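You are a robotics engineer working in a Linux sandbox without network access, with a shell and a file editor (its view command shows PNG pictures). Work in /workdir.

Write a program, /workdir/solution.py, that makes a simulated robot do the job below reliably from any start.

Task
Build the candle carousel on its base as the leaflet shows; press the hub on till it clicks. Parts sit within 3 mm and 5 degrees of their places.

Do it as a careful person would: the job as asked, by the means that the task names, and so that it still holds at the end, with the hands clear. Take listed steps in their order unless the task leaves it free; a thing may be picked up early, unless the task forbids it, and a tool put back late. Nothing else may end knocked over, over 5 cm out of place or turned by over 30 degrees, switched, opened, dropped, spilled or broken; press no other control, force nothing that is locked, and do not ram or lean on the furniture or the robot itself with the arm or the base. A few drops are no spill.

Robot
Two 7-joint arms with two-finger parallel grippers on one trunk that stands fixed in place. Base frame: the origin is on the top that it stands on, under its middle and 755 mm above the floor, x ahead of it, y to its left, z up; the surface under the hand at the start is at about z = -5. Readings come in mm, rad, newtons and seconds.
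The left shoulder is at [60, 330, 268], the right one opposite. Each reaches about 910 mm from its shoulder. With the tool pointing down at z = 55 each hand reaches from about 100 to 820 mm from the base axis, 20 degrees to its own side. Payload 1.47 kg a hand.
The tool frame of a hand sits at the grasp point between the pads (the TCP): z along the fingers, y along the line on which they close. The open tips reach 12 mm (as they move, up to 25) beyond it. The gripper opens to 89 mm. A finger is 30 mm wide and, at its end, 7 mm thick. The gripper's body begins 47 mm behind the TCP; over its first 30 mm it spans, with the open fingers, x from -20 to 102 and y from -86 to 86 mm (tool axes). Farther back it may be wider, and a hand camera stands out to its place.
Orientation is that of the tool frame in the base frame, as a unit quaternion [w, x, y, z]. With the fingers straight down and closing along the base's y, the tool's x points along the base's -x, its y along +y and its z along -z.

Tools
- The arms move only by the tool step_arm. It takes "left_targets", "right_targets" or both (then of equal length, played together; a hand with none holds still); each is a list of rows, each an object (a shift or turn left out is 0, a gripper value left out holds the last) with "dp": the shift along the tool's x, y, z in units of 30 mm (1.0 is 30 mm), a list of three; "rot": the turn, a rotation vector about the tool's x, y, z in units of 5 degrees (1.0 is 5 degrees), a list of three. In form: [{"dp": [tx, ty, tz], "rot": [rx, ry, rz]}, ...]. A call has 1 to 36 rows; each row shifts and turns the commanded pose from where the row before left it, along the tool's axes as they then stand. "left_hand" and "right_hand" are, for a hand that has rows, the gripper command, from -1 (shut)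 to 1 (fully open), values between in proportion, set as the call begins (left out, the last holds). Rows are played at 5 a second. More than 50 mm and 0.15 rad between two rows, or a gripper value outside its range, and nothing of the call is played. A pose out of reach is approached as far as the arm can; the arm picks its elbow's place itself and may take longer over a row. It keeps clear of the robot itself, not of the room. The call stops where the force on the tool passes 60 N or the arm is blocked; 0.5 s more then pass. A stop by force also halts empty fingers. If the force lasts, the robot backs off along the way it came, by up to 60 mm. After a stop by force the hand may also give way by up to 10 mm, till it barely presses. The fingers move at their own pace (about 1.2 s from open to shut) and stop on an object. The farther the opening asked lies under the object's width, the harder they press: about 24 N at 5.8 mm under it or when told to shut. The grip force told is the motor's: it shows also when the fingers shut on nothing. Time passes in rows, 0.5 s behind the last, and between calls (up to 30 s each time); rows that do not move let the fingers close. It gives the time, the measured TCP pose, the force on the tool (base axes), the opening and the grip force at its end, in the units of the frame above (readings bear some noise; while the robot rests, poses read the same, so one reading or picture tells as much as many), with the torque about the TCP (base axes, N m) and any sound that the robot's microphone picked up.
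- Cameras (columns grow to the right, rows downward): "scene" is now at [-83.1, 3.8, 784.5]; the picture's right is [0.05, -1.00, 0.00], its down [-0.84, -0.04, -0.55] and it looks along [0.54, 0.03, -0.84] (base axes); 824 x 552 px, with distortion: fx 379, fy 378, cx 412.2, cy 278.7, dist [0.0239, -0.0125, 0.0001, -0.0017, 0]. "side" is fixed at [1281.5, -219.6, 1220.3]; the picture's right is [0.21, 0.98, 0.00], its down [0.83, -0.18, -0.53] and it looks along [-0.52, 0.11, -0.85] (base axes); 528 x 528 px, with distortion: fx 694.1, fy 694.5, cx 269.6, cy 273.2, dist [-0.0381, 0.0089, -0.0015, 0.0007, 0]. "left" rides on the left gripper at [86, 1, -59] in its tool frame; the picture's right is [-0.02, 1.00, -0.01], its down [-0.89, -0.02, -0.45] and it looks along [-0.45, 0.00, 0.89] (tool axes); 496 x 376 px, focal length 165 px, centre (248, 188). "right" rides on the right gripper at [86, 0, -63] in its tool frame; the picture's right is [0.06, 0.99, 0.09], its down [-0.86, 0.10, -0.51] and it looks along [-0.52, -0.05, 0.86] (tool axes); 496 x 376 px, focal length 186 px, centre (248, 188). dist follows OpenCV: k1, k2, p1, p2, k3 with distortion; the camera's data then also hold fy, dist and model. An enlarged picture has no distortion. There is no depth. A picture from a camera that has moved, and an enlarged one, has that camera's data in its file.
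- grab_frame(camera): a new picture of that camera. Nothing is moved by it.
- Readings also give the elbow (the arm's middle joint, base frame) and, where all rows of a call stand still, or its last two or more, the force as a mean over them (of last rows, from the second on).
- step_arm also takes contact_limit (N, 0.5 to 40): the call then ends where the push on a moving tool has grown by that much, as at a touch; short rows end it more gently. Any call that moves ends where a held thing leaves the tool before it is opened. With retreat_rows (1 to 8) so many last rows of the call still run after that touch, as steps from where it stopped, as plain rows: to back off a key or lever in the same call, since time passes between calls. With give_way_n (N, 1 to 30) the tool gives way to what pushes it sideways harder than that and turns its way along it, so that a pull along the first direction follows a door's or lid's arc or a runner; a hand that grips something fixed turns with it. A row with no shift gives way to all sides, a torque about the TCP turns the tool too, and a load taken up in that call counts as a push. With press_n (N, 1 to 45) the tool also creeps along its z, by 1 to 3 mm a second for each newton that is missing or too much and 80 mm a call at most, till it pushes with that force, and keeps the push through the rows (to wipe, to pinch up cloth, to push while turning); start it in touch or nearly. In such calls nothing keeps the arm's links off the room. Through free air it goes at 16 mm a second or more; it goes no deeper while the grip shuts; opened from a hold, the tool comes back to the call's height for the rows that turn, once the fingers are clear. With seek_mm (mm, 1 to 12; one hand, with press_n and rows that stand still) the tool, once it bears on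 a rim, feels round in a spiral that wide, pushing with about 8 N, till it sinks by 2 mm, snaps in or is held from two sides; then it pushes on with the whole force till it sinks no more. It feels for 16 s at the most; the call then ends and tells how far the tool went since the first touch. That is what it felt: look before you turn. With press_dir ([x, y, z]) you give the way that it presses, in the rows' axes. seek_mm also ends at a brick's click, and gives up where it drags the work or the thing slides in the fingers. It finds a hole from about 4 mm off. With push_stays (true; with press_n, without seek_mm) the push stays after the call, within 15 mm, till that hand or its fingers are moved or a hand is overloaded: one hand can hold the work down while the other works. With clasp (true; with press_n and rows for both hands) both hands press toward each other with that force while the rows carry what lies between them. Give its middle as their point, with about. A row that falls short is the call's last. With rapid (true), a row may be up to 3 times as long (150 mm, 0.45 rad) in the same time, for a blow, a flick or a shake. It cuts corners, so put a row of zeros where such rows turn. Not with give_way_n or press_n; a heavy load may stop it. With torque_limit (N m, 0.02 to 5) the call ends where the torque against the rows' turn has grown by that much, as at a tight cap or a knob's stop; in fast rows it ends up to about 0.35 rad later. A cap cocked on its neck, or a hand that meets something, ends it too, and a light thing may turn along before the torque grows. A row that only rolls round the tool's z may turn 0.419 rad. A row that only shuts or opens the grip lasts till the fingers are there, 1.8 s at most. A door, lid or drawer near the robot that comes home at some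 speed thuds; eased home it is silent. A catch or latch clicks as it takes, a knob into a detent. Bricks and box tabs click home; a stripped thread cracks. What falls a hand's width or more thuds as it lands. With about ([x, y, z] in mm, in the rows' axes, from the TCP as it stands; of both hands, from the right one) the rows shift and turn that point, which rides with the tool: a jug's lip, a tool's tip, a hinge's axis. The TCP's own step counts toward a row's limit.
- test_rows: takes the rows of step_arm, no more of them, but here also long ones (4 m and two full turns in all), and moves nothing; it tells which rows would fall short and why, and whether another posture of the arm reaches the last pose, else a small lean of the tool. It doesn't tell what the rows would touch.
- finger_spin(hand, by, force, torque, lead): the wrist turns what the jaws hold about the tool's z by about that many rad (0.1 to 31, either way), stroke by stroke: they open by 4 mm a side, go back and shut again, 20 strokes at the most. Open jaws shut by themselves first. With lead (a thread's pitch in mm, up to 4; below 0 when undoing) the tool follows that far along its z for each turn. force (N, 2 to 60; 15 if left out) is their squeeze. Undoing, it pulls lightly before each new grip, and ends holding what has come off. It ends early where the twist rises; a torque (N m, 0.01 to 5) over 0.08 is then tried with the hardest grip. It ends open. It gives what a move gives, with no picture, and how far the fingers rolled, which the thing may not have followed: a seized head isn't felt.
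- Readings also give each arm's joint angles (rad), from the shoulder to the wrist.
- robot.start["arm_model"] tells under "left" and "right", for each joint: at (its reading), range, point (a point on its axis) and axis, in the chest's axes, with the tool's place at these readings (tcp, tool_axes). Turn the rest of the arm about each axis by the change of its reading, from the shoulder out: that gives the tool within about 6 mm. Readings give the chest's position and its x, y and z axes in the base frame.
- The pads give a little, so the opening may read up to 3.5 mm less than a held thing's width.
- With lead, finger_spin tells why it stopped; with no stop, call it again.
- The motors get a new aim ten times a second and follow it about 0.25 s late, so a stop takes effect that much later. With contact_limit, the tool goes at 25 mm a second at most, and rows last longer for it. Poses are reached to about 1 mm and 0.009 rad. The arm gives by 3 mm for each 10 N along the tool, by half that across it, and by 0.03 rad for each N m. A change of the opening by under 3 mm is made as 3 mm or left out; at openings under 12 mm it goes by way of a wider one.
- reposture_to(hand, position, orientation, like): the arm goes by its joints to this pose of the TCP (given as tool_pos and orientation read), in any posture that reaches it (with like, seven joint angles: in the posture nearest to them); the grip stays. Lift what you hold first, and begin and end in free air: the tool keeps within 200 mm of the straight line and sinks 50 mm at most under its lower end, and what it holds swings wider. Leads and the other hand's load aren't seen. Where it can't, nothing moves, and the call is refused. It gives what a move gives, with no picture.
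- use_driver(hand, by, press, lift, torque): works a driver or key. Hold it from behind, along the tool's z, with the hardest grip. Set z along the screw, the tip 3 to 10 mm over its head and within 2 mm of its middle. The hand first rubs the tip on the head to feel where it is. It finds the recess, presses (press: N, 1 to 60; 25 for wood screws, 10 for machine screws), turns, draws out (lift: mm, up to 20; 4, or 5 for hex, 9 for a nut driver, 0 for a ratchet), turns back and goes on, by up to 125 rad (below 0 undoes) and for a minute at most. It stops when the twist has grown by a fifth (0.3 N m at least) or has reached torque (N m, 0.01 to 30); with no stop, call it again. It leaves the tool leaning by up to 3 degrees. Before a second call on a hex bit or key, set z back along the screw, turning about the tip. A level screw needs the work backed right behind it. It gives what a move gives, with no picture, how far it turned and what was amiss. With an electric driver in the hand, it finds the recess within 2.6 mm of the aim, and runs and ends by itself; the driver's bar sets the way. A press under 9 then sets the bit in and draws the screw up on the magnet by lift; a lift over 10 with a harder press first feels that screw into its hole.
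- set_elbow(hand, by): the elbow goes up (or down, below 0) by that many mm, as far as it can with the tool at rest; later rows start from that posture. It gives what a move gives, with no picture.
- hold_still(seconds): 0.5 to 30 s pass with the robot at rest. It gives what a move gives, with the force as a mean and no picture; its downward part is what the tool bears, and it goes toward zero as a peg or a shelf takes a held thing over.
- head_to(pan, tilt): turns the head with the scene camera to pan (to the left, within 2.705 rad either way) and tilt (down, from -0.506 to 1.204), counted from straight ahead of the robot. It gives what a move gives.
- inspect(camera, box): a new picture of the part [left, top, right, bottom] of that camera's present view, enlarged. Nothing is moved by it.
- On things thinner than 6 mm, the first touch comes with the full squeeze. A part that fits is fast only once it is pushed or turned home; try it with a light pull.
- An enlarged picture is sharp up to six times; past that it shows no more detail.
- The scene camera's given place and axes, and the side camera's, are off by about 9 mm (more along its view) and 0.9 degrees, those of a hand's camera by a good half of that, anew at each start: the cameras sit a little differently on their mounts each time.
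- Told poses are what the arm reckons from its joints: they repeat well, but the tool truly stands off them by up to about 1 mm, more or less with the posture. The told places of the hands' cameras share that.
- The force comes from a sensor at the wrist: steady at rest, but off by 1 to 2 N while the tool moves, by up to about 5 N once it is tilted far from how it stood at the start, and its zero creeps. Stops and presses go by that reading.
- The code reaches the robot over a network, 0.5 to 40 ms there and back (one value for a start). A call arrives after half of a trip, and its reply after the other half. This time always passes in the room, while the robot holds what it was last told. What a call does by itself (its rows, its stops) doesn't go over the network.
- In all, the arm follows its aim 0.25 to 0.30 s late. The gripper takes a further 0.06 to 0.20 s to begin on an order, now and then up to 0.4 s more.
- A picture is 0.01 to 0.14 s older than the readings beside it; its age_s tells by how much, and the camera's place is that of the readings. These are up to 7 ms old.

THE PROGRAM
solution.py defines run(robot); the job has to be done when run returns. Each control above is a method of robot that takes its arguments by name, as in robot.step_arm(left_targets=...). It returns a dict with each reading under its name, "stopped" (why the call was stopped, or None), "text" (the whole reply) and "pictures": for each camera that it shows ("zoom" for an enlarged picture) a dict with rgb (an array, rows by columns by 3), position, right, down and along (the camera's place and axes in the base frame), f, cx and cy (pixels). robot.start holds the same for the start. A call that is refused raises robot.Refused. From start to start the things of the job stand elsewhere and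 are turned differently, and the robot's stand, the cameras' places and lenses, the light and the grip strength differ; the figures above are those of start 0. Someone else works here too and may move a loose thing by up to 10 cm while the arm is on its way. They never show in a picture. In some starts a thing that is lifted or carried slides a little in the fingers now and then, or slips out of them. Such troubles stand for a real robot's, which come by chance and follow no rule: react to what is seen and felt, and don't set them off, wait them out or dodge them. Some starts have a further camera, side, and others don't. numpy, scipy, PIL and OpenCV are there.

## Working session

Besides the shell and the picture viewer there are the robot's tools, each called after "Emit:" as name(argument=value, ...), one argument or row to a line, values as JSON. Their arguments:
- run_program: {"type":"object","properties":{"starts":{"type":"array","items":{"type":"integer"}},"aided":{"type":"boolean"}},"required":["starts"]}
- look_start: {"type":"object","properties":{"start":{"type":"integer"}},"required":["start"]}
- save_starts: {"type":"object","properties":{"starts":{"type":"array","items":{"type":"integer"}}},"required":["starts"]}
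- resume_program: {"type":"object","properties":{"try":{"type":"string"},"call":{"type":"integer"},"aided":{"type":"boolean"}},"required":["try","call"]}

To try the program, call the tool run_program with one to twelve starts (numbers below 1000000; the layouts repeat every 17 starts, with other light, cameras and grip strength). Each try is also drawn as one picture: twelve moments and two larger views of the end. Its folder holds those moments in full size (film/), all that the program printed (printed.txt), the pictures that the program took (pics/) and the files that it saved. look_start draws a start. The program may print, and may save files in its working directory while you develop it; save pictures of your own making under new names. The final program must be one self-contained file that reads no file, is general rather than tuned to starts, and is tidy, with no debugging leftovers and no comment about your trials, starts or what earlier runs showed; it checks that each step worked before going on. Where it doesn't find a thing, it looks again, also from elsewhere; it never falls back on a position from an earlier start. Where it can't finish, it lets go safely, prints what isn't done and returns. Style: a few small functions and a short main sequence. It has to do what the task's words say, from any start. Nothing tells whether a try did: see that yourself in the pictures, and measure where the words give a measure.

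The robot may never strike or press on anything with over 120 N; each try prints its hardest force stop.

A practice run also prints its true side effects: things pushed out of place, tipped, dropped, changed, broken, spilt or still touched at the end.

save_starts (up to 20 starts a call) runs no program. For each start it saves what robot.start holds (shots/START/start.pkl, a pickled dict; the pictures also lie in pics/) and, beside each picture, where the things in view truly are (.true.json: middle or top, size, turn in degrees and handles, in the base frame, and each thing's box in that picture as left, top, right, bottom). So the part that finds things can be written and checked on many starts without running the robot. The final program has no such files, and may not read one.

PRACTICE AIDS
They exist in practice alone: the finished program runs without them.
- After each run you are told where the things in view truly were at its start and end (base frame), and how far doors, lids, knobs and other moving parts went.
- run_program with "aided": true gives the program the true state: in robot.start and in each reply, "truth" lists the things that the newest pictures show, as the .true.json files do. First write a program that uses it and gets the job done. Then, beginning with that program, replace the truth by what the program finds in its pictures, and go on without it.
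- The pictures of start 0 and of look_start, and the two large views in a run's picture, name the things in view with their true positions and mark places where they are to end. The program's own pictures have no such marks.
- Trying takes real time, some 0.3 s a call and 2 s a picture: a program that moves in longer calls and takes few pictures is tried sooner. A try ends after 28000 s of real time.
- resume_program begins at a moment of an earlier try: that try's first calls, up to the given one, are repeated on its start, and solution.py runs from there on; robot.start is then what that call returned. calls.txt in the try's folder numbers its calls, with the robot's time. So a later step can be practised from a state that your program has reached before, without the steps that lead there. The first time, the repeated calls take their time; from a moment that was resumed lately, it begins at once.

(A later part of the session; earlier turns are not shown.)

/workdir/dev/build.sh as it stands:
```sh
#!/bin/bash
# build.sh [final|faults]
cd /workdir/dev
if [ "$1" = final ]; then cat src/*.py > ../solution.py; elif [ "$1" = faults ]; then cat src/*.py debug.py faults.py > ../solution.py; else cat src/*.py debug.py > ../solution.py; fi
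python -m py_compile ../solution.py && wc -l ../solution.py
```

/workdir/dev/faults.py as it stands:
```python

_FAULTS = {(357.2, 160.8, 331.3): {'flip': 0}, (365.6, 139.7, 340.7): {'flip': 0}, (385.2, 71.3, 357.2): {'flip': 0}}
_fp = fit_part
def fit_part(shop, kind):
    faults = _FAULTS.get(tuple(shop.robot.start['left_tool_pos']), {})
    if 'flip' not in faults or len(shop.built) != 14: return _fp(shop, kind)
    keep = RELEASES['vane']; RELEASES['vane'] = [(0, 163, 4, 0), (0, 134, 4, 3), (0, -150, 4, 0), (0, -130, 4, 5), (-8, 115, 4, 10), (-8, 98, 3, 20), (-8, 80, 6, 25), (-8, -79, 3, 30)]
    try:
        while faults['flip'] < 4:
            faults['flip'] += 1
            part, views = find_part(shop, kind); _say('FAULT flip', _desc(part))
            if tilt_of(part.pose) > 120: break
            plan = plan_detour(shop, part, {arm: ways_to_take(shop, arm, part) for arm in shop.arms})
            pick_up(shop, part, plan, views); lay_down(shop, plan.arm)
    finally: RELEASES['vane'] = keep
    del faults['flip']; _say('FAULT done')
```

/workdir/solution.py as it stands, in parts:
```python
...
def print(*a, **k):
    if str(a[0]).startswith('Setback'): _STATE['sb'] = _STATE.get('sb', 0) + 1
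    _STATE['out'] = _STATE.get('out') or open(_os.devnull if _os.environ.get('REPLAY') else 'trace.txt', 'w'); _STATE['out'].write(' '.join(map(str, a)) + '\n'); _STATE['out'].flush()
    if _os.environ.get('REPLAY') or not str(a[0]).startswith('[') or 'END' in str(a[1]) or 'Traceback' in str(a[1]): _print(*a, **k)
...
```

Emit:
run_program(
  starts=[346,347,348,349,350,351,352,353],
)

```text
start 346: the program ran to its end; ended at 1424 s after 935 calls; force stops 0; side effects: none; picture: runs/045_start346/film.png
truly, at the start (base frame, mm): carousel base middle [531.0, -133.0, 32.0], turned -106.0 degrees; carousel turntable middle [524.0, 272.0, 76.0], turned 127.0 degrees; carousel fir middle [490.0, 49.0, 44.0], turned -62.0 degrees; carousel snowman middle [583.0, 113.0, 39.0], turned -175.0 degrees; tealight middle [586.0, 59.0, 18.0], turned -167.0 degrees; carousel post middle [449.0, 61.0, 73.0], turned 86.0 degrees; tealight middle [607.0, 154.0, 18.0], turned -140.0 degrees; carousel post middle [454.0, 131.0, 73.0], turned -36.0 degrees; carousel beam middle [662.0, 94.0, 21.0], turned -102.0 degrees; carousel vane middle [704.0, -166.0, 7.0], turned -117.0 degrees; carousel vane middle [530.0, -313.0, 25.0], turned -94.0 degrees; carousel vane middle [238.0, -312.0, 4.0], turned -36.0 degrees; carousel vane middle [631.0, -373.0, 13.0], turned -178.0 degrees; carousel vane middle [519.0, -457.0, 25.0], turned -94.0 degrees; carousel vane middle [430.0, -451.0, 25.0], turned -94.0 degrees; vane hub middle [670.0, 258.0, 33.0], turned 52.0 degrees
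truly, at the end (base frame, mm): carousel base middle [531.0, -133.0, 32.0], turned -106.0 degrees; carousel turntable middle [531.0, -133.0, 108.0], turned 74.0 degrees; carousel fir middle [521.0, -166.0, 77.0], turned -144.0 degrees; carousel snowman middle [540.0, -100.0, 72.0], turned -1.0 degrees; tealight middle [459.0, -114.0, 36.0], turned -1.0 degrees; carousel post middle [549.0, -65.0, 88.0], turned 121.0 degrees; tealight middle [602.0, -152.0, 36.0], turned -49.0 degrees; carousel post middle [512.0, -200.0, 88.0], turned 78.0 degrees; carousel beam middle [531.0, -133.0, 144.0], turned 75.0 degrees; carousel vane middle [461.0, -151.0, 178.0], turned -165.0 degrees; carousel vane middle [480.0, -82.0, 178.0], turned 135.0 degrees; carousel vane middle [600.0, -114.0, 178.0], turned 15.0 degrees; carousel vane middle [550.0, -64.0, 178.0], turned 75.0 degrees; carousel vane middle [581.0, -184.0, 177.0], turned -45.0 degrees; carousel vane middle [512.0, -202.0, 178.0], turned -105.0 degrees; vane hub middle [531.0, -133.0, 185.0], turned -45.0 degrees
Setback: stopped (left hand): the held thing left the tool; the commanded pose is now the measured one.
Setback: the beam has slipped out of the fingers.
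Setback: stopped (right hand): the held thing left the tool; the commanded pose is now the measured one.
Setback: the vane has slipped out of the fingers.
The carousel is built.
[935] END setbacks 4 real 1846s cpu 378s sim 1423.7

start 347: the program ran to its end; ended at 1234 s after 854 calls; force stops 0; side effects: none; picture: runs/045_start347/film.png
truly, at the start (base frame, mm): carousel base middle [537.0, -116.0, 32.0], turned 87.0 degrees; carousel turntable middle [450.0, 278.0, 76.0], turned 103.0 degrees; carousel fir middle [466.0, 3.0, 20.0], turned 176.0 degrees; carousel snowman middle [467.0, 144.0, 44.0], turned 108.0 degrees; tealight middle [549.0, 129.0, 18.0], turned -68.0 degrees; carousel post middle [395.0, 76.0, 73.0], turned 88.0 degrees; tealight middle [545.0, 207.0, 18.0], turned -171.0 degrees; carousel post middle [398.0, 146.0, 73.0], turned 0.0 degrees; carousel beam middle [623.0, 145.0, 21.0], turned -99.0 degrees; carousel vane middle [582.0, -298.0, 25.0], turned -92.0 degrees; carousel vane middle [492.0, -294.0, 25.0], turned -92.0 degrees; carousel vane middle [402.0, -291.0, 25.0], turned -92.0 degrees; carousel vane middle [577.0, -443.0, 25.0], turned -92.0 degrees; carousel vane middle [487.0, -439.0, 25.0], turned -92.0 degrees; carousel vane middle [397.0, -436.0, 25.0], turned -92.0 degrees; vane hub middle [637.0, 312.0, 33.0], turned 144.0 degrees
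truly, at the end (base frame, mm): carousel base middle [537.0, -116.0, 32.0], turned 87.0 degrees; carousel turntable middle [538.0, -116.0, 108.0], turned 87.0 degrees; carousel fir middle [535.0, -150.0, 77.0], turned 10.0 degrees; carousel snowman middle [540.0, -82.0, 72.0], turned -147.0 degrees; tealight middle [463.0, -112.0, 36.0], turned 59.0 degrees; carousel post middle [541.0, -46.0, 88.0], turned -84.0 degrees; tealight middle [611.0, -120.0, 36.0], turned -3.0 degrees; carousel post middle [533.0, -186.0, 88.0], turned 132.0 degrees; carousel beam middle [538.0, -116.0, 144.0], turned -93.0 degrees; carousel vane middle [541.0, -44.0, 178.0], turned 87.0 degrees; carousel vane middle [534.0, -188.0, 177.0], turned -93.0 degrees; carousel vane middle [477.0, -76.0, 178.0], turned 147.0 degrees; carousel vane middle [473.0, -148.0, 178.0], turned -153.0 degrees; carousel vane middle [598.0, -155.0, 178.0], turned -33.0 degrees; carousel vane middle [602.0, -83.0, 177.0], turned 27.0 degrees; vane hub middle [538.0, -116.0, 185.0], turned -33.0 degrees
Setback: the hub has slipped out of the fingers.
The carousel is built.
[854] END setbacks 1 real 1474s cpu 209s sim 1233.8

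start 348: the program ran to its end; ended at 1360 s after 940 calls; force stops 0; side effects: none; picture: runs/045_start348/film.png
truly, at the start (base frame, mm): carousel base middle [464.0, -225.0, 27.0], turned 64.0 degrees; carousel turntable middle [479.0, 188.0, 71.0], turned -44.0 degrees; carousel fir middle [475.0, -85.0, 39.0], turned -25.0 degrees; carousel snowman middle [471.0, 2.0, 39.0], turned -178.0 degrees; tealight middle [535.0, -96.0, 14.0], turned -50.0 degrees; carousel post middle [385.0, -48.0, 68.0], turned -45.0 degrees; tealight middle [568.0, 20.0, 14.0], turned 135.0 degrees; carousel post middle [403.0, 20.0, 68.0], turned 75.0 degrees; carousel beam middle [610.0, -51.0, 16.0], turned 75.0 degrees; carousel vane middle [551.0, -424.0, 5.0], turned 80.0 degrees; carousel vane middle [397.0, -431.0, 20.0], turned -105.0 degrees; carousel vane middle [310.0, -408.0, 20.0], turned -105.0 degrees; carousel vane middle [447.0, -594.0, 20.0], turned -105.0 degrees; carousel vane middle [360.0, -571.0, 20.0], turned -105.0 degrees; carousel vane middle [273.0, -548.0, 20.0], turned -105.0 degrees; vane hub middle [591.0, 115.0, 28.0], turned -153.0 degrees
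truly, at the end (base frame, mm): carousel base middle [464.0, -225.0, 27.0], turned 64.0 degrees; carousel turntable middle [464.0, -225.0, 103.0], turned 63.0 degrees; carousel fir middle [449.0, -256.0, 72.0], turned 128.0 degrees; carousel snowman middle [479.0, -194.0, 67.0], turned -148.0 degrees; tealight middle [397.0, -193.0, 31.0], turned 76.0 degrees; carousel post middle [494.0, -162.0, 83.0], turned 58.0 degrees; tealight middle [530.0, -258.0, 31.0], turned 133.0 degrees; carousel post middle [433.0, -288.0, 83.0], turned 167.0 degrees; carousel beam middle [464.0, -225.0, 139.0], turned 64.0 degrees; carousel vane middle [536.0, -220.0, 173.0], turned 4.0 degrees; carousel vane middle [423.0, -165.0, 173.0], turned 124.0 degrees; carousel vane middle [495.0, -160.0, 173.0], turned 64.0 degrees; carousel vane middle [505.0, -284.0, 173.0], turned -56.0 degrees; carousel vane middle [433.0, -290.0, 173.0], turned -116.0 degrees; carousel vane middle [392.0, -231.0, 173.0], turned -176.0 degrees; vane hub middle [464.0, -225.0, 180.0], turned 64.0 degrees
Setback: the snowman is no longer where it was.
Setback: the vane cannot be put there as it is held.
The carousel is built.
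[940] END setbacks 2 real 1601s cpu 258s sim 1359.6

start 349: the program ran to its end; ended at 1105 s after 769 calls; force stops 0; side effects: none; picture: runs/045_start349/film.png
truly, at the start (base frame, mm): carousel base middle [381.0, -40.0, 32.0], turned 47.0 degrees; carousel turntable middle [84.0, 128.0, 76.0], turned 156.0 degrees; carousel fir middle [589.0, 3.0, 45.0], turned 2.0 degrees; carousel snowman middle [440.0, 152.0, 40.0], turned 172.0 degrees; tealight middle [493.0, 77.0, 19.0], turned 39.0 degrees; carousel post middle [244.0, -14.0, 70.0], turned -24.0 degrees; tealight middle [250.0, 179.0, 19.0], turned -36.0 degrees; carousel post middle [177.0, 52.0, 74.0], turned 161.0 degrees; carousel beam middle [315.0, 208.0, 21.0], turned -31.0 degrees; carousel vane middle [637.0, -87.0, 25.0], turned -41.0 degrees; carousel vane middle [578.0, -155.0, 25.0], turned -41.0 degrees; carousel vane middle [518.0, -222.0, 25.0], turned -41.0 degrees; carousel vane middle [746.0, -183.0, 25.0], turned -41.0 degrees; carousel vane middle [687.0, -251.0, 25.0], turned -41.0 degrees; carousel vane middle [627.0, -318.0, 25.0], turned -41.0 degrees; vane hub middle [245.0, 319.0, 33.0], turned 32.0 degrees
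truly, at the end (base frame, mm): carousel base middle [381.0, -40.0, 32.0], turned 47.0 degrees; carousel turntable middle [381.0, -40.0, 108.0], turned -134.0 degrees; carousel fir middle [405.0, -15.0, 78.0], turned 161.0 degrees; carousel snowman middle [358.0, -64.0, 73.0], turned 67.0 degrees; tealight middle [436.0, -89.0, 36.0], turned -53.0 degrees; carousel post middle [429.0, 12.0, 88.0], turned -119.0 degrees; tealight middle [327.0, 11.0, 36.0], turned 52.0 degrees; carousel post middle [334.0, -91.0, 88.0], turned 113.0 degrees; carousel beam middle [381.0, -40.0, 144.0], turned -133.0 degrees; carousel vane middle [333.0, -93.0, 178.0], turned -133.0 degrees; carousel vane middle [360.0, 29.0, 178.0], turned 108.0 degrees; carousel vane middle [452.0, -55.0, 178.0], turned -13.0 degrees; carousel vane middle [430.0, 14.0, 178.0], turned 47.0 degrees; carousel vane middle [311.0, -24.0, 178.0], turned 167.0 degrees; carousel vane middle [403.0, -108.0, 178.0], turned -73.0 degrees; vane hub middle [381.0, -40.0, 185.0], turned 107.0 degrees
The carousel is built.
[769] END setbacks 0 real 1464s cpu 212s sim 1104.9

start 350: the program ran to its end; ended at 1246 s after 840 calls; force stops 0; side effects: none; picture: runs/045_start350/film.png
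truly, at the start (base frame, mm): carousel base middle [485.0, -84.0, 35.0], turned 29.0 degrees; carousel turntable middle [307.0, 222.0, 79.0], turned -40.0 degrees; carousel fir middle [655.0, -86.0, 47.0], turned -66.0 degrees; carousel snowman middle [473.0, 61.0, 23.0], turned -145.0 degrees; tealight middle [518.0, 107.0, 22.0], turned 122.0 degrees; carousel post middle [375.0, 28.0, 76.0], turned 91.0 degrees; tealight middle [434.0, 202.0, 22.0], turned 177.0 degrees; carousel post middle [357.0, 95.0, 76.0], turned 105.0 degrees; carousel beam middle [572.0, 120.0, 24.0], turned -105.0 degrees; carousel vane middle [677.0, -194.0, 16.0], turned 128.0 degrees; carousel vane middle [575.0, -299.0, 28.0], turned -75.0 degrees; carousel vane middle [376.0, -404.0, 7.0], turned 35.0 degrees; carousel vane middle [699.0, -416.0, 28.0], turned -75.0 degrees; carousel vane middle [612.0, -439.0, 28.0], turned -75.0 degrees; carousel vane middle [525.0, -462.0, 28.0], turned -75.0 degrees; vane hub middle [528.0, 336.0, 36.0], turned -174.0 degrees
truly, at the end (base frame, mm): carousel base middle [485.0, -83.0, 35.0], turned 29.0 degrees; carousel turntable middle [485.0, -83.0, 111.0], turned -151.0 degrees; carousel fir middle [515.0, -67.0, 80.0], turned -168.0 degrees; carousel snowman middle [455.0, -100.0, 75.0], turned 16.0 degrees; tealight middle [521.0, -148.0, 39.0], turned 80.0 degrees; carousel post middle [424.0, -117.0, 91.0], turned -19.0 degrees; tealight middle [449.0, -19.0, 39.0], turned -133.0 degrees; carousel post middle [546.0, -49.0, 91.0], turned 148.0 degrees; carousel beam middle [485.0, -84.0, 147.0], turned 29.0 degrees; carousel vane middle [423.0, -47.0, 181.0], turned 149.0 degrees; carousel vane middle [423.0, -119.0, 181.0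], turned -151.0 degrees; carousel vane middle [548.0, -48.0, 181.0], turned 29.0 degrees; carousel vane middle [548.0, -119.0, 181.0], turned -31.0 degrees; carousel vane middle [486.0, -11.0, 181.0], turned 89.0 degrees; carousel vane middle [485.0, -155.0, 181.0], turned -91.0 degrees; vane hub middle [485.0, -83.0, 188.0], turned -151.0 degrees
The carousel is built.
[840] END setbacks 0 real 1645s cpu 306s sim 1245.5

start 351: the program ran to its end; ended at 1076 s after 776 calls; force stops 0; side effects: none; picture: runs/045_start351/film.png
truly, at the start (base frame, mm): carousel base middle [437.0, -79.0, 32.0], turned 110.0 degrees; carousel turntable middle [193.0, 221.0, 76.0], turned -147.0 degrees; carousel fir middle [329.0, 35.0, 44.0], turned -140.0 degrees; carousel snowman middle [305.0, 131.0, 44.0], turned 119.0 degrees; tealight middle [383.0, 150.0, 19.0], turned 172.0 degrees; carousel post middle [277.0, 36.0, 73.0], turned 119.0 degrees; tealight middle [341.0, 207.0, 19.0], turned -165.0 degrees; carousel post middle [243.0, 97.0, 73.0], turned 115.0 degrees; carousel beam middle [439.0, 181.0, 21.0], turned 97.0 degrees; carousel vane middle [668.0, -149.0, 10.0], turned -116.0 degrees; carousel vane middle [550.0, -233.0, 25.0], turned -61.0 degrees; carousel vane middle [471.0, -276.0, 25.0], turned -61.0 degrees; carousel vane middle [699.0, -317.0, 25.0], turned -61.0 degrees; carousel vane middle [620.0, -360.0, 25.0], turned -61.0 degrees; carousel vane middle [541.0, -403.0, 25.0], turned -61.0 degrees; vane hub middle [334.0, 339.0, 33.0], turned -168.0 degrees
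truly, at the end (base frame, mm): carousel base middle [436.0, -80.0, 32.0], turned 111.0 degrees; carousel turntable middle [436.0, -79.0, 108.0], turned -68.0 degrees; carousel fir middle [423.0, -48.0, 77.0], turned 1.0 degrees; carousel snowman middle [449.0, -111.0, 72.0], turned 95.0 degrees; tealight middle [505.0, -53.0, 36.0], turned -154.0 degrees; carousel post middle [411.0, -14.0, 88.0], turned 54.0 degrees; tealight middle [367.0, -107.0, 36.0], turned 57.0 degrees; carousel post middle [462.0, -145.0, 88.0], turned 22.0 degrees; carousel beam middle [437.0, -79.0, 144.0], turned 111.0 degrees; carousel vane middle [507.0, -91.0, 178.0], turned -9.0 degrees; carousel vane middle [410.0, -12.0, 178.0], turned 111.0 degrees; carousel vane middle [463.0, -146.0, 178.0], turned -69.0 degrees; carousel vane middle [481.0, -23.0, 178.0], turned 51.0 degrees; carousel vane middle [365.0, -68.0, 178.0], turned 171.0 degrees; carousel vane middle [391.0, -136.0, 178.0], turned -129.0 degrees; vane hub middle [436.0, -79.0, 185.0], turned 51.0 degrees
The carousel is built.
[776] END setbacks 0 real 1401s cpu 215s sim 1075.9

start 352: the program ran to its end; ended at 1190 s after 865 calls; force stops 0; side effects: none; picture: runs/045_start352/film.png
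truly, at the start (base frame, mm): carousel base middle [441.0, -67.0, 30.0], turned 137.0 degrees; carousel turntable middle [189.0, 139.0, 74.0], turned 177.0 degrees; carousel fir middle [309.0, 108.0, 43.0], turned -133.0 degrees; carousel snowman middle [549.0, 68.0, 38.0], turned -35.0 degrees; tealight middle [380.0, 164.0, 17.0], turned 111.0 degrees; carousel post middle [270.0, 24.0, 72.0], turned 129.0 degrees; tealight middle [313.0, 203.0, 17.0], turned 137.0 degrees; carousel post middle [226.0, 79.0, 72.0], turned -26.0 degrees; carousel beam middle [415.0, 215.0, 19.0], turned -48.0 degrees; carousel vane middle [655.0, -138.0, 24.0], turned -51.0 degrees; carousel vane middle [585.0, -194.0, 24.0], turned -51.0 degrees; carousel vane middle [487.0, -245.0, 12.0], turned 11.0 degrees; carousel vane middle [781.0, -246.0, 12.0], turned -116.0 degrees; carousel vane middle [675.0, -308.0, 24.0], turned -51.0 degrees; carousel vane middle [605.0, -364.0, 24.0], turned -51.0 degrees; vane hub middle [249.0, 238.0, 31.0], turned -158.0 degrees
truly, at the end (base frame, mm): carousel base middle [441.0, -67.0, 30.0], turned 138.0 degrees; carousel turntable middle [441.0, -66.0, 106.0], turned -41.0 degrees; carousel fir middle [415.0, -44.0, 76.0], turned 17.0 degrees; carousel snowman middle [466.0, -89.0, 71.0], turned -133.0 degrees; tealight middle [490.0, -12.0, 35.0], turned 122.0 degrees; carousel post middle [492.0, -114.0, 86.0], turned 87.0 degrees; tealight middle [391.0, -122.0, 35.0], turned 37.0 degrees; carousel post middle [388.0, -20.0, 86.0], turned -16.0 degrees; carousel beam middle [441.0, -67.0, 142.0], turned -42.0 degrees; carousel vane middle [373.0, -89.0, 176.0], turned -162.0 degrees; carousel vane middle [494.0, -115.0, 176.0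], turned -42.0 degrees; carousel vane middle [387.0, -19.0, 176.0], turned 138.0 degrees; carousel vane middle [509.0, -44.0, 176.0], turned 18.0 degrees; carousel vane middle [426.0, -137.0, 176.0], turned -102.0 degrees; carousel vane middle [456.0, 4.0, 176.0], turned 78.0 degrees; vane hub middle [441.0, -66.0, 184.0], turned -162.0 degrees
Setback: the vane cannot be put there as it is held.
The carousel is built.
[865] END setbacks 1 real 1531s cpu 219s sim 1190.3

start 353: the program ran to its end; ended at 1324 s after 918 calls; force stops 0; side effects: none; picture: runs/045_start353/film.png
truly, at the start (base frame, mm): carousel base middle [544.0, -364.0, 32.0], turned 85.0 degrees; carousel turntable middle [495.0, 41.0, 76.0], turned -141.0 degrees; carousel fir middle [482.0, -90.0, 20.0], turned 180.0 degrees; carousel snowman middle [604.0, -198.0, 40.0], turned 149.0 degrees; tealight middle [598.0, -130.0, 19.0], turned -36.0 degrees; carousel post middle [443.0, -146.0, 74.0], turned 81.0 degrees; tealight middle [625.0, -26.0, 19.0], turned -50.0 degrees; carousel post middle [454.0, -77.0, 74.0], turned -134.0 degrees; carousel beam middle [671.0, -132.0, 21.0], turned -111.0 degrees; carousel vane middle [582.0, -540.0, 25.0], turned -99.0 degrees; carousel vane middle [493.0, -526.0, 25.0], turned -99.0 degrees; carousel vane middle [404.0, -511.0, 25.0], turned -99.0 degrees; carousel vane middle [559.0, -683.0, 25.0], turned -99.0 degrees; carousel vane middle [470.0, -669.0, 25.0], turned -99.0 degrees; carousel vane middle [381.0, -654.0, 25.0], turned -99.0 degrees; vane hub middle [703.0, 36.0, 33.0], turned -162.0 degrees
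truly, at the end (base frame, mm): carousel base middle [545.0, -364.0, 32.0], turned 85.0 degrees; carousel turntable middle [546.0, -365.0, 108.0], turned 86.0 degrees; carousel fir middle [543.0, -399.0, 78.0], turned 130.0 degrees; carousel snowman middle [548.0, -331.0, 73.0], turned -108.0 degrees; tealight middle [472.0, -358.0, 36.0], turned 180.0 degrees; carousel post middle [551.0, -295.0, 88.0], turned 49.0 degrees; tealight middle [619.0, -371.0, 36.0], turned -128.0 degrees; carousel post middle [540.0, -434.0, 88.0], turned 7.0 degrees; carousel beam middle [545.0, -365.0, 144.0], turned -95.0 degrees; carousel vane middle [541.0, -437.0, 178.0], turned -94.0 degrees; carousel vane middle [551.0, -293.0, 178.0], turned 86.0 degrees; carousel vane middle [610.0, -333.0, 178.0], turned 26.0 degrees; carousel vane middle [481.0, -396.0, 178.0], turned -154.0 degrees; carousel vane middle [486.0, -324.0, 178.0], turned 146.0 degrees; carousel vane middle [605.0, -405.0, 178.0], turned -34.0 degrees; vane hub middle [546.0, -365.0, 185.0], turned -94.0 degrees
Setback: the fingers did not get the tealight.
The carousel is built.
[918] END setbacks 1 real 1601s cpu 226s sim 1324.3
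```

Emit:
run_program(
  starts=[354,356,357,358,359,360,361,362],
)

```text
start 354: the program ran to its end; ended at 1300 s after 900 calls; force stops 0; side effects: none; picture: runs/046_start354/film.png
truly, at the start (base frame, mm): carousel base middle [520.0, -91.0, 33.0], turned 109.0 degrees; carousel turntable middle [350.0, 239.0, 77.0], turned -130.0 degrees; carousel fir middle [434.0, 59.0, 45.0], turned 164.0 degrees; carousel snowman middle [528.0, 60.0, 40.0], turned -180.0 degrees; tealight middle [510.0, 149.0, 20.0], turned 29.0 degrees; carousel post middle [394.0, 52.0, 74.0], turned -32.0 degrees; tealight middle [479.0, 211.0, 20.0], turned 9.0 degrees; carousel post middle [378.0, 120.0, 74.0], turned 15.0 degrees; carousel beam middle [594.0, 155.0, 22.0], turned 103.0 degrees; carousel vane middle [679.0, -52.0, 12.0], turned 109.0 degrees; carousel vane middle [584.0, -281.0, 26.0], turned -77.0 degrees; carousel vane middle [496.0, -301.0, 26.0], turned -77.0 degrees; carousel vane middle [756.0, -375.0, 11.0], turned -104.0 degrees; carousel vane middle [617.0, -422.0, 26.0], turned -77.0 degrees; carousel vane middle [531.0, -415.0, 24.0], turned 60.0 degrees; vane hub middle [532.0, 336.0, 34.0], turned 124.0 degrees
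truly, at the end (base frame, mm): carousel base middle [520.0, -91.0, 33.0], turned 109.0 degrees; carousel turntable middle [520.0, -92.0, 109.0], turned -71.0 degrees; carousel fir middle [510.0, -60.0, 78.0], turned -91.0 degrees; carousel snowman middle [531.0, -124.0, 73.0], turned -136.0 degrees; tealight middle [450.0, -116.0, 37.0], turned -98.0 degrees; carousel post middle [497.0, -25.0, 89.0], turned 16.0 degrees; tealight middle [590.0, -68.0, 37.0], turned 80.0 degrees; carousel post middle [543.0, -158.0, 89.0], turned 140.0 degrees; carousel beam middle [521.0, -91.0, 145.0], turned 109.0 degrees; carousel vane middle [544.0, -160.0, 179.0], turned -71.0 degrees; carousel vane middle [497.0, -24.0, 179.0], turned 109.0 degrees; carousel vane middle [473.0, -146.0, 179.0], turned -131.0 degrees; carousel vane middle [567.0, -37.0, 179.0], turned 49.0 degrees; carousel vane middle [450.0, -78.0, 179.0], turned 169.0 degrees; carousel vane middle [591.0, -105.0, 179.0], turned -11.0 degrees; vane hub middle [520.0, -92.0, 186.0], turned -11.0 degrees
Setback: stopped (left hand): the held thing left the tool; the commanded pose is now the measured one.
Setback: the hub has slipped out of the fingers.
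Setback: the fingers did not get the vane.
The carousel is built.
[900] END setbacks 3 real 1779s cpu 262s sim 1299.7

start 356: the program ran to its end; ended at 1198 s after 847 calls; force stops 0; side effects: none; picture: runs/046_start356/film.png
truly, at the start (base frame, mm): carousel base middle [569.0, -32.0, 32.0], turned 93.0 degrees; carousel turntable middle [442.0, 321.0, 76.0], turned 40.0 degrees; carousel fir middle [512.0, 133.0, 49.0], turned 100.0 degrees; carousel snowman middle [446.0, 258.0, 20.0], turned -83.0 degrees; tealight middle [575.0, 173.0, 18.0], turned -65.0 degrees; carousel post middle [443.0, 121.0, 73.0], turned 100.0 degrees; tealight middle [558.0, 268.0, 18.0], turned -63.0 degrees; carousel post middle [430.0, 190.0, 73.0], turned 102.0 degrees; carousel beam middle [644.0, 200.0, 21.0], turned -77.0 degrees; carousel vane middle [755.0, -183.0, 10.0], turned -124.0 degrees; carousel vane middle [616.0, -221.0, 25.0], turned -80.0 degrees; carousel vane middle [527.0, -237.0, 25.0], turned -80.0 degrees; carousel vane middle [748.0, -335.0, 13.0], turned -144.0 degrees; carousel vane middle [641.0, -364.0, 25.0], turned -80.0 degrees; carousel vane middle [506.0, -424.0, 9.0], turned -67.0 degrees; vane hub middle [607.0, 339.0, 33.0], turned 63.0 degrees
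truly, at the end (base frame, mm): carousel base middle [569.0, -32.0, 32.0], turned 93.0 degrees; carousel turntable middle [569.0, -31.0, 108.0], turned 92.0 degrees; carousel fir middle [571.0, -66.0, 77.0], turned -46.0 degrees; carousel snowman middle [568.0, 2.0, 72.0], turned -166.0 degrees; tealight middle [643.0, -28.0, 36.0], turned -2.0 degrees; carousel post middle [566.0, 38.0, 88.0], turned 118.0 degrees; tealight middle [496.0, -36.0, 36.0], turned 62.0 degrees; carousel post middle [572.0, -102.0, 88.0], turned 45.0 degrees; carousel beam middle [570.0, -32.0, 144.0], turned -87.0 degrees; carousel vane middle [509.0, -71.0, 177.0], turned -147.0 degrees; carousel vane middle [573.0, -103.0, 178.0], turned -87.0 degrees; carousel vane middle [505.0, 1.0, 178.0], turned 153.0 degrees; carousel vane middle [565.0, 40.0, 178.0], turned 93.0 degrees; carousel vane middle [634.0, -64.0, 177.0], turned -27.0 degrees; carousel vane middle [629.0, 8.0, 178.0], turned 33.0 degrees; vane hub middle [569.0, -31.0, 185.0], turned 153.0 degrees
The carousel is built.
[847] END setbacks 0 real 1728s cpu 226s sim 1198.0

start 357: the program ran to its end; ended at 1147 s after 837 calls; force stops 0; side effects: none; picture: runs/046_start357/film.png
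truly, at the start (base frame, mm): carousel base middle [454.0, -78.0, 31.0], turned -59.0 degrees; carousel turntable middle [232.0, 214.0, 75.0], turned -160.0 degrees; carousel fir middle [386.0, 57.0, 48.0], turned 120.0 degrees; carousel snowman middle [351.0, 118.0, 43.0], turned 120.0 degrees; tealight middle [427.0, 168.0, 18.0], turned -51.0 degrees; carousel post middle [325.0, 22.0, 73.0], turned 120.0 degrees; tealight middle [374.0, 235.0, 18.0], turned 17.0 degrees; carousel post middle [290.0, 83.0, 73.0], turned 120.0 degrees; carousel beam middle [486.0, 179.0, 20.0], turned -60.0 degrees; carousel vane middle [683.0, -195.0, 25.0], turned -60.0 degrees; carousel vane middle [605.0, -240.0, 25.0], turned -60.0 degrees; carousel vane middle [492.0, -276.0, 13.0], turned -10.0 degrees; carousel vane middle [782.0, -279.0, 15.0], turned 147.0 degrees; carousel vane middle [678.0, -365.0, 25.0], turned -60.0 degrees; carousel vane middle [600.0, -411.0, 25.0], turned -60.0 degrees; vane hub middle [400.0, 341.0, 32.0], turned -91.0 degrees
truly, at the end (base frame, mm): carousel base middle [454.0, -78.0, 31.0], turned -59.0 degrees; carousel turntable middle [455.0, -78.0, 107.0], turned -58.0 degrees; carousel fir middle [437.0, -49.0, 77.0], turned -110.0 degrees; carousel snowman middle [473.0, -107.0, 72.0], turned 57.0 degrees; tealight middle [518.0, -40.0, 36.0], turned 134.0 degrees; carousel post middle [418.0, -18.0, 87.0], turned 168.0 degrees; tealight middle [391.0, -117.0, 36.0], turned -115.0 degrees; carousel post middle [490.0, -138.0, 87.0], turned -141.0 degrees; carousel beam middle [455.0, -78.0, 143.0], turned -59.0 degrees; carousel vane middle [418.0, -16.0, 177.0], turned 121.0 degrees; carousel vane middle [383.0, -79.0, 177.0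], turned -179.0 degrees; carousel vane middle [419.0, -141.0, 177.0], turned -119.0 degrees; carousel vane middle [492.0, -140.0, 177.0], turned -59.0 degrees; carousel vane middle [490.0, -15.0, 177.0], turned 61.0 degrees; carousel vane middle [527.0, -76.0, 177.0], turned 1.0 degrees; vane hub middle [455.0, -78.0, 185.0], turned 1.0 degrees
The carousel is built.
[837] END setbacks 0 real 1654s cpu 215s sim 1147.1

start 358: the program ran to its end; ended at 1213 s after 870 calls; force stops 0; side effects: none; picture: runs/046_start358/film.png
truly, at the start (base frame, mm): carousel base middle [513.0, -173.0, 36.0], turned 81.0 degrees; carousel turntable middle [522.0, 174.0, 80.0], turned -180.0 degrees; carousel fir middle [542.0, -24.0, 48.0], turned 101.0 degrees; carousel snowman middle [502.0, 51.0, 43.0], turned -129.0 degrees; tealight middle [602.0, -1.0, 22.0], turned 107.0 degrees; carousel post middle [451.0, 10.0, 77.0], turned -43.0 degrees; tealight middle [618.0, 109.0, 22.0], turned -147.0 degrees; carousel post middle [461.0, 79.0, 77.0], turned 82.0 degrees; carousel beam middle [668.0, 40.0, 25.0], turned -101.0 degrees; carousel vane middle [595.0, -383.0, 29.0], turned -98.0 degrees; carousel vane middle [506.0, -370.0, 29.0], turned -98.0 degrees; carousel vane middle [417.0, -356.0, 29.0], turned -98.0 degrees; carousel vane middle [574.0, -526.0, 29.0], turned -98.0 degrees; carousel vane middle [485.0, -513.0, 29.0], turned -98.0 degrees; carousel vane middle [396.0, -500.0, 29.0], turned -98.0 degrees; vane hub middle [702.0, 238.0, 37.0], turned 161.0 degrees
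truly, at the end (base frame, mm): carousel base middle [513.0, -173.0, 36.0], turned 81.0 degrees; carousel turntable middle [513.0, -173.0, 112.0], turned 81.0 degrees; carousel fir middle [508.0, -206.0, 81.0], turned 64.0 degrees; carousel snowman middle [519.0, -139.0, 76.0], turned -32.0 degrees; tealight middle [586.0, -184.0, 40.0], turned 119.0 degrees; carousel post middle [524.0, -104.0, 92.0], turned -44.0 degrees; tealight middle [441.0, -162.0, 40.0], turned 48.0 degrees; carousel post middle [503.0, -242.0, 92.0], turned 155.0 degrees; carousel beam middle [513.0, -172.0, 148.0], turned -99.0 degrees; carousel vane middle [502.0, -244.0, 181.0], turned -99.0 degrees; carousel vane middle [524.0, -101.0, 181.0], turned 81.0 degrees; carousel vane middle [569.0, -218.0, 181.0], turned -39.0 degrees; carousel vane middle [446.0, -198.0, 181.0], turned -159.0 degrees; carousel vane middle [457.0, -127.0, 181.0], turned 141.0 degrees; carousel vane middle [580.0, -147.0, 181.0], turned 21.0 degrees; vane hub middle [513.0, -173.0, 189.0], turned -159.0 degrees
Setback: the turntable has slipped out of the fingers.
The carousel is built.
[870] END setbacks 1 real 1700s cpu 222s sim 1212.9

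start 359: the program ran to its end; ended at 1094 s after 786 calls; force stops 0; side effects: none; picture: runs/046_start359/film.png
truly, at the start (base frame, mm): carousel base middle [502.0, -71.0, 33.0], turned -168.0 degrees; carousel turntable middle [435.0, 336.0, 77.0], turned -69.0 degrees; carousel fir middle [704.0, -76.0, 45.0], turned -145.0 degrees; carousel snowman middle [671.0, 32.0, 40.0], turned 131.0 degrees; tealight middle [570.0, 168.0, 19.0], turned 177.0 degrees; carousel post middle [422.0, 71.0, 74.0], turned 82.0 degrees; tealight middle [396.0, 182.0, 19.0], turned -98.0 degrees; carousel post middle [408.0, 140.0, 74.0], turned 28.0 degrees; carousel beam middle [611.0, 187.0, 22.0], turned 116.0 degrees; carousel vane middle [727.0, -215.0, 17.0], turned 126.0 degrees; carousel vane middle [606.0, -265.0, 26.0], turned -78.0 degrees; carousel vane middle [463.0, -314.0, 10.0], turned -79.0 degrees; carousel vane middle [724.0, -388.0, 26.0], turned -78.0 degrees; carousel vane middle [636.0, -407.0, 26.0], turned -78.0 degrees; carousel vane middle [548.0, -426.0, 26.0], turned -78.0 degrees; vane hub middle [584.0, 354.0, 34.0], turned -178.0 degrees
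truly, at the end (base frame, mm): carousel base middle [503.0, -71.0, 33.0], turned -168.0 degrees; carousel turntable middle [502.0, -72.0, 109.0], turned -171.0 degrees; carousel fir middle [536.0, -66.0, 78.0], turned -21.0 degrees; carousel snowman middle [469.0, -77.0, 73.0], turned 115.0 degrees; tealight middle [517.0, -144.0, 37.0], turned 81.0 degrees; carousel post middle [434.0, -85.0, 89.0], turned -150.0 degrees; tealight middle [488.0, 1.0, 37.0], turned 90.0 degrees; carousel post middle [571.0, -58.0, 89.0], turned 152.0 degrees; carousel beam middle [503.0, -71.0, 145.0], turned 11.0 degrees; carousel vane middle [455.0, -18.0, 179.0], turned 132.0 degrees; carousel vane middle [551.0, -125.0, 179.0], turned -48.0 degrees; carousel vane middle [525.0, -3.0, 179.0], turned 72.0 degrees; carousel vane middle [573.0, -57.0, 179.0], turned 12.0 degrees; carousel vane middle [432.0, -86.0, 179.0], turned -168.0 degrees; carousel vane middle [480.0, -140.0, 179.0], turned -108.0 degrees; vane hub middle [502.0, -72.0, 186.0], turned -48.0 degrees
The carousel is built.
[786] END setbacks 0 real 1583s cpu 198s sim 1093.6

start 360: the program ran to its end; ended at 1355 s after 928 calls; force stops 0; side effects: none; picture: runs/046_start360/film.png
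truly, at the start (base frame, mm): carousel base middle [463.0, -73.0, 27.0], turned 131.0 degrees; carousel turntable middle [205.0, 141.0, 71.0], turned -133.0 degrees; carousel fir middle [338.0, 44.0, 44.0], turned -160.0 degrees; carousel snowman middle [364.0, 95.0, 15.0], turned 82.0 degrees; tealight middle [367.0, 127.0, 14.0], turned 177.0 degrees; carousel post middle [276.0, -28.0, 65.0], turned 109.0 degrees; tealight middle [331.0, 169.0, 14.0], turned -50.0 degrees; carousel post middle [231.0, 77.0, 65.0], turned 32.0 degrees; carousel beam middle [431.0, 184.0, 16.0], turned -59.0 degrees; carousel vane middle [673.0, -154.0, 20.0], turned -50.0 degrees; carousel vane middle [604.0, -211.0, 20.0], turned -50.0 degrees; carousel vane middle [535.0, -269.0, 20.0], turned -50.0 degrees; carousel vane middle [766.0, -265.0, 20.0], turned -50.0 degrees; carousel vane middle [697.0, -323.0, 20.0], turned -50.0 degrees; carousel vane middle [628.0, -380.0, 20.0], turned -50.0 degrees; vane hub middle [309.0, 338.0, 28.0], turned 119.0 degrees
truly, at the end (base frame, mm): carousel base middle [463.0, -72.0, 27.0], turned 131.0 degrees; carousel turntable middle [463.0, -72.0, 103.0], turned 130.0 degrees; carousel fir middle [485.0, -98.0, 73.0], turned 166.0 degrees; carousel snowman middle [441.0, -46.0, 68.0], turned 25.0 degrees; tealight middle [520.0, -24.0, 31.0], turned -100.0 degrees; carousel post middle [509.0, -125.0, 83.0], turned 104.0 degrees; tealight middle [408.0, -120.0, 31.0], turned -162.0 degrees; carousel post middle [418.0, -19.0, 83.0], turned 36.0 degrees; carousel beam middle [464.0, -72.0, 139.0], turned -49.0 degrees; carousel vane middle [510.0, -126.0, 173.0], turned -49.0 degrees; carousel vane middle [487.0, -4.0, 173.0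], turned 71.0 degrees; carousel vane middle [392.0, -86.0, 173.0], turned -169.0 degrees; carousel vane middle [534.0, -59.0, 173.0], turned 11.0 degrees; carousel vane middle [416.0, -18.0, 173.0], turned 131.0 degrees; carousel vane middle [440.0, -140.0, 173.0], turned -109.0 degrees; vane hub middle [463.0, -72.0, 180.0], turned -169.0 degrees
The carousel is built.
[928] END setbacks 0 real 1860s cpu 245s sim 1354.8

start 361: the program ran to its end; ended at 1311 s after 888 calls; force stops 0; side effects: none; picture: runs/046_start361/film.png
truly, at the start (base frame, mm): carousel base middle [515.0, -101.0, 35.0], turned 88.0 degrees; carousel turntable middle [351.0, 272.0, 79.0], turned -148.0 degrees; carousel fir middle [436.0, 49.0, 48.0], turned 8.0 degrees; carousel snowman middle [532.0, 97.0, 23.0], turned 121.0 degrees; tealight middle [675.0, -32.0, 18.0], turned 131.0 degrees; carousel post middle [395.0, 61.0, 77.0], turned 58.0 degrees; tealight middle [439.0, 214.0, 22.0], turned 3.0 degrees; carousel post middle [382.0, 129.0, 77.0], turned 100.0 degrees; carousel beam middle [600.0, 154.0, 24.0], turned 100.0 degrees; carousel vane middle [705.0, -203.0, 13.0], turned 98.0 degrees; carousel vane middle [569.0, -281.0, 28.0], turned -80.0 degrees; carousel vane middle [480.0, -297.0, 28.0], turned -80.0 degrees; carousel vane middle [705.0, -420.0, 16.0], turned 153.0 degrees; carousel vane middle [595.0, -424.0, 28.0], turned -80.0 degrees; carousel vane middle [506.0, -440.0, 28.0], turned -80.0 degrees; vane hub middle [512.0, 331.0, 36.0], turned 123.0 degrees
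truly, at the end (base frame, mm): carousel base middle [515.0, -101.0, 35.0], turned 88.0 degrees; carousel turntable middle [515.0, -100.0, 111.0], turned -91.0 degrees; carousel fir middle [516.0, -67.0, 81.0], turned 118.0 degrees; carousel snowman middle [514.0, -134.0, 76.0], turned -73.0 degrees; tealight middle [441.0, -98.0, 39.0], turned 101.0 degrees; carousel post middle [516.0, -31.0, 91.0], turned 33.0 degrees; tealight middle [589.0, -102.0, 39.0], turned -64.0 degrees; carousel post middle [513.0, -171.0, 91.0], turned -137.0 degrees; carousel beam middle [515.0, -101.0, 147.0], turned 89.0 degrees; carousel vane middle [578.0, -65.0, 181.0], turned 29.0 degrees; carousel vane middle [453.0, -64.0, 181.0], turned 149.0 degrees; carousel vane middle [514.0, -172.0, 181.0], turned -91.0 degrees; carousel vane middle [452.0, -136.0, 181.0], turned -151.0 degrees; carousel vane middle [577.0, -137.0, 181.0], turned -31.0 degrees; carousel vane middle [516.0, -28.0, 181.0], turned 89.0 degrees; vane hub middle [515.0, -100.0, 188.0], turned 149.0 degrees
The carousel is built.
[888] END setbacks 0 real 1862s cpu 333s sim 1311.0

start 362: the program ran to its end; ended at 1137 s after 811 calls; force stops 0; side effects: none; picture: runs/046_start362/film.png
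truly, at the start (base frame, mm): carousel base middle [516.0, -74.0, 32.0], turned -92.0 degrees; carousel turntable middle [501.0, 325.0, 76.0], turned 129.0 degrees; carousel fir middle [643.0, -148.0, 44.0], turned -161.0 degrees; carousel snowman middle [664.0, -52.0, 39.0], turned 133.0 degrees; tealight middle [579.0, 141.0, 18.0], turned 160.0 degrees; carousel post middle [423.0, 68.0, 70.0], turned -126.0 degrees; tealight middle [616.0, 264.0, 18.0], turned 81.0 degrees; carousel post middle [438.0, 162.0, 73.0], turned -83.0 degrees; carousel beam middle [662.0, 137.0, 18.0], turned 59.0 degrees; carousel vane middle [630.0, -279.0, 25.0], turned -91.0 degrees; carousel vane middle [540.0, -277.0, 25.0], turned -91.0 degrees; carousel vane middle [450.0, -276.0, 25.0], turned -91.0 degrees; carousel vane middle [627.0, -424.0, 25.0], turned -91.0 degrees; carousel vane middle [537.0, -422.0, 25.0], turned -91.0 degrees; carousel vane middle [447.0, -421.0, 25.0], turned -91.0 degrees; vane hub middle [677.0, 333.0, 33.0], turned -73.0 degrees
truly, at the end (base frame, mm): carousel base middle [516.0, -76.0, 32.0], turned -93.0 degrees; carousel turntable middle [516.0, -76.0, 108.0], turned 88.0 degrees; carousel fir middle [514.0, -109.0, 77.0], turned 9.0 degrees; carousel snowman middle [517.0, -42.0, 72.0], turned -43.0 degrees; tealight middle [442.0, -71.0, 36.0], turned -14.0 degrees; carousel post middle [519.0, -6.0, 88.0], turned -108.0 degrees; tealight middle [589.0, -79.0, 36.0], turned 99.0 degrees; carousel post middle [512.0, -145.0, 88.0], turned -83.0 degrees; carousel beam middle [516.0, -76.0, 144.0], turned -93.0 degrees; carousel vane middle [512.0, -147.0, 177.0], turned -93.0 degrees; carousel vane middle [456.0, -36.0, 177.0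], turned 146.0 degrees; carousel vane middle [576.0, -115.0, 177.0], turned -34.0 degrees; carousel vane middle [580.0, -43.0, 177.0], turned 27.0 degrees; carousel vane middle [520.0, -4.0, 177.0], turned 87.0 degrees; carousel vane middle [452.0, -108.0, 177.0], turned -153.0 degrees; vane hub middle [516.0, -76.0, 185.0], turned -93.0 degrees
The carousel is built.
[811] END setbacks 0 real 1611s cpu 219s sim 1136.9
```

```bash
cd /workdir/dev; cd ../runs; echo "confirm False:"; grep -H "confirm .* False" 04[4-6]_*/trace.txt | cut -c1-120; echo "rim hits (down 8):"; grep -c "down 8" 04[4-6]_*/trace.txt | grep -v ":0"; echo "refused:"; grep -c REFUSED 04[4-6]_*/trace.txt | grep -v ":0"; echo "sounds:"; grep -h "heard" 04[4-6]_*/trace.txt | sed 's/.*heard: //; s/|.*//' | sort | uniq -c; echo turned; grep -H "turned rotor" 04[5-6]_*/trace.txt | sed 's/.trace.txt//'; echo "low in-hand:"; grep -H "in hand s0\.[0-4]" 04[4-6]_*/trace.txt | sed -e 's/.trace.txt//; s/  */ /g' | cut -c1-120
```

```text
confirm False:
rim hits (down 8):
044_start340/trace.txt:10
044_start341/trace.txt:5
044_start342/trace.txt:4
044_start343/trace.txt:5
044_start344/trace.txt:8
044_start345/trace.txt:6
044_start66/trace.txt:3
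045_start346/trace.txt:3
045_start347/trace.txt:6
045_start348/trace.txt:1
045_start349/trace.txt:3
045_start350/trace.txt:1
045_start351/trace.txt:1
045_start352/trace.txt:7
045_start353/trace.txt:9
046_start354/trace.txt:3
046_start356/trace.txt:3
046_start357/trace.txt:4
046_start358/trace.txt:10
046_start359/trace.txt:7
046_start360/trace.txt:5
046_start361/trace.txt:1
046_start362/trace.txt:4
refused:
sounds:
     24 snap
      4 thud 
turned
045_start347:[836] turned rotor -4 -> 0.1
045_start348:[919] turned rotor -5 -> -0.1
045_start350:[755] turned rotor -80 -> 101.4
045_start350:[825] turned rotor 79 -> 179.9
045_start351:[746] turned rotor 5 -> -179.8
045_start352:[849] turned rotor 4 -> -179.5
045_start353:[901] turned rotor 4 -> 0.7
046_start354:[872] turned rotor 3 -> 179.4
046_start356:[671] turned rotor 40 -> 39.5
046_start356:[827] turned rotor -38 -> 0.0
046_start357:[817] turned rotor 4 -> 179.9
046_start358:[853] turned rotor -2 -> -0.1
046_start359:[772] turned rotor 3 -> 179.8
046_start360:[877] turned rotor 2 -> -0.1
046_start361:[851] turned rotor 5 -> 179.9
046_start362:[788] turned rotor 3 -> 0.1
low in-hand:
044_start339:[772] in hand s0.44 [0.28, 0.24] contact moved [ 0.01 0.19 -0.66] rot [-1.5 0. 0. ] lean 15 q [ 0.54 0.38 0
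044_start342:[151] in hand s0.45 [0.14, 0.3] contact moved [ 0.33 0.01 -0.17] rot [-0.1 -0.4 -0.1] lean 15 q [ 0.87 0.42
045_start350:[574] in hand s0.48 [0.48, 0.37] contact moved [-2.02 -0.3 0.7 ] rot [ 3.8 0.7 -0.4] lean 2 q [ 0.44 0.17 -
046_start359:[145] in hand s0.48 [0.25, 0.24] contact moved [ 0.21 -0.13 -0.03] rot [ 0.5 -0.3 0.5] lean 15 q [ 0.85 0.4
046_start360:[831] in hand s0.42 [0.36, 0.2] contact moved [-0.18 0.26 0.07] rot [-0.6 -0.2 -0. ] lean 13 q [ 0.62 0.03 
```

```bash
cd /workdir/dev && ./build.sh final && cd .. && awk 'length>120' solution.py | wc -l; grep -n -i "open(\|pickle\|imwrite\|truth\|debug\|trial\|layout\|earlier run\|import " solution.py; grep -n "#" solution.py | cut -c1-150; python - <<'EOF'
import ast,re
src=open('/workdir/solution.py').read(); t=ast.parse(src)
names=[n.name for n in ast.walk(t) if isinstance(n,(ast.FunctionDef,ast.ClassDef))]
for n in t.body:
    if isinstance(n,ast.Assign):
        names+= [x.id for tg in n.targets for x in ast.walk(tg) if isinstance(x,ast.Name)]
print('unused:',[n for n in set(names) if len(re.findall(r'\b'+n+r'\b',src))<2 and not n.startswith('__')])
L=sorted(((n.end_lineno-n.lineno+1,n.name) for n in ast.walk(t) if isinstance(n,ast.FunctionDef)),reverse=True); print(len(L),L[:5])
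EOF
python -m pyflakes solution.py 2>&1 | head; md5sum solution.py
```

```text
2118 ../solution.py
0
6:import collections
7:import functools
8:import itertools
10:import cv2
11:import numpy as np
12:from numpy.linalg import inv, norm
13:from scipy.spatial import ConvexHull
14:from scipy.spatial.transform import Rotation
33:# ---------------------------------------------------------------- poses
95:# ---------------------------------------------------------------- shapes
285:# The ways each kind lies on a level top and propped on something, as (pitch, roll).
291:# The turn about its axis after which a kind looks the same; 0 for the round ones.
295:# The steps of the leaflet: the kind of part, what takes it, and its seats there.
306:# How far above its seat each kind begins to enter.
310:# ---------------------------------------------------------------- pictures
342:COLOURS = {  # ranges of hue (degrees), saturation and brightness
442:# ---------------------------------------------------------------- matching shapes to edges
547:# ---------------------------------------------------------------- searching a picture
685:# ---------------------------------------------------------------- the robot
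690:# The links as (link, from, to, radius), measured from the shoulder with all joints at zero.
697:# The gripper's body and camera as (from, to, radius) in the tool frame.
875:# ---------------------------------------------------------------- moving clear of things
878:# How much more room is left while the cameras are not yet set right.
1034:# ---------------------------------------------------------------- finding things
1389:# ---------------------------------------------------------------- choosing a grip
1394:# The opening to ask for where a full squeeze would crush the part.
1396:# The rim of a seat that the pads never meet, and that of one which a grip is not meant for.
1469:# How each kind may be let go over the mat, as (pitch, roll, height, cost); a leaning one tips over by itself.
1616:# ---------------------------------------------------------------- watching the carousel
1767:# ---------------------------------------------------------------- handling a part
2007:# ---------------------------------------------------------------- the job
unused: ['run']
206 [(26, 'fit'), (24, 'look'), (24, 'fit_part'), (24, 'find_in_hand'), (23, 'take_hold')]
python3.13: No module named pyflakes
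e997a9b25922fecc0365942bf2206f50  solution.py
```

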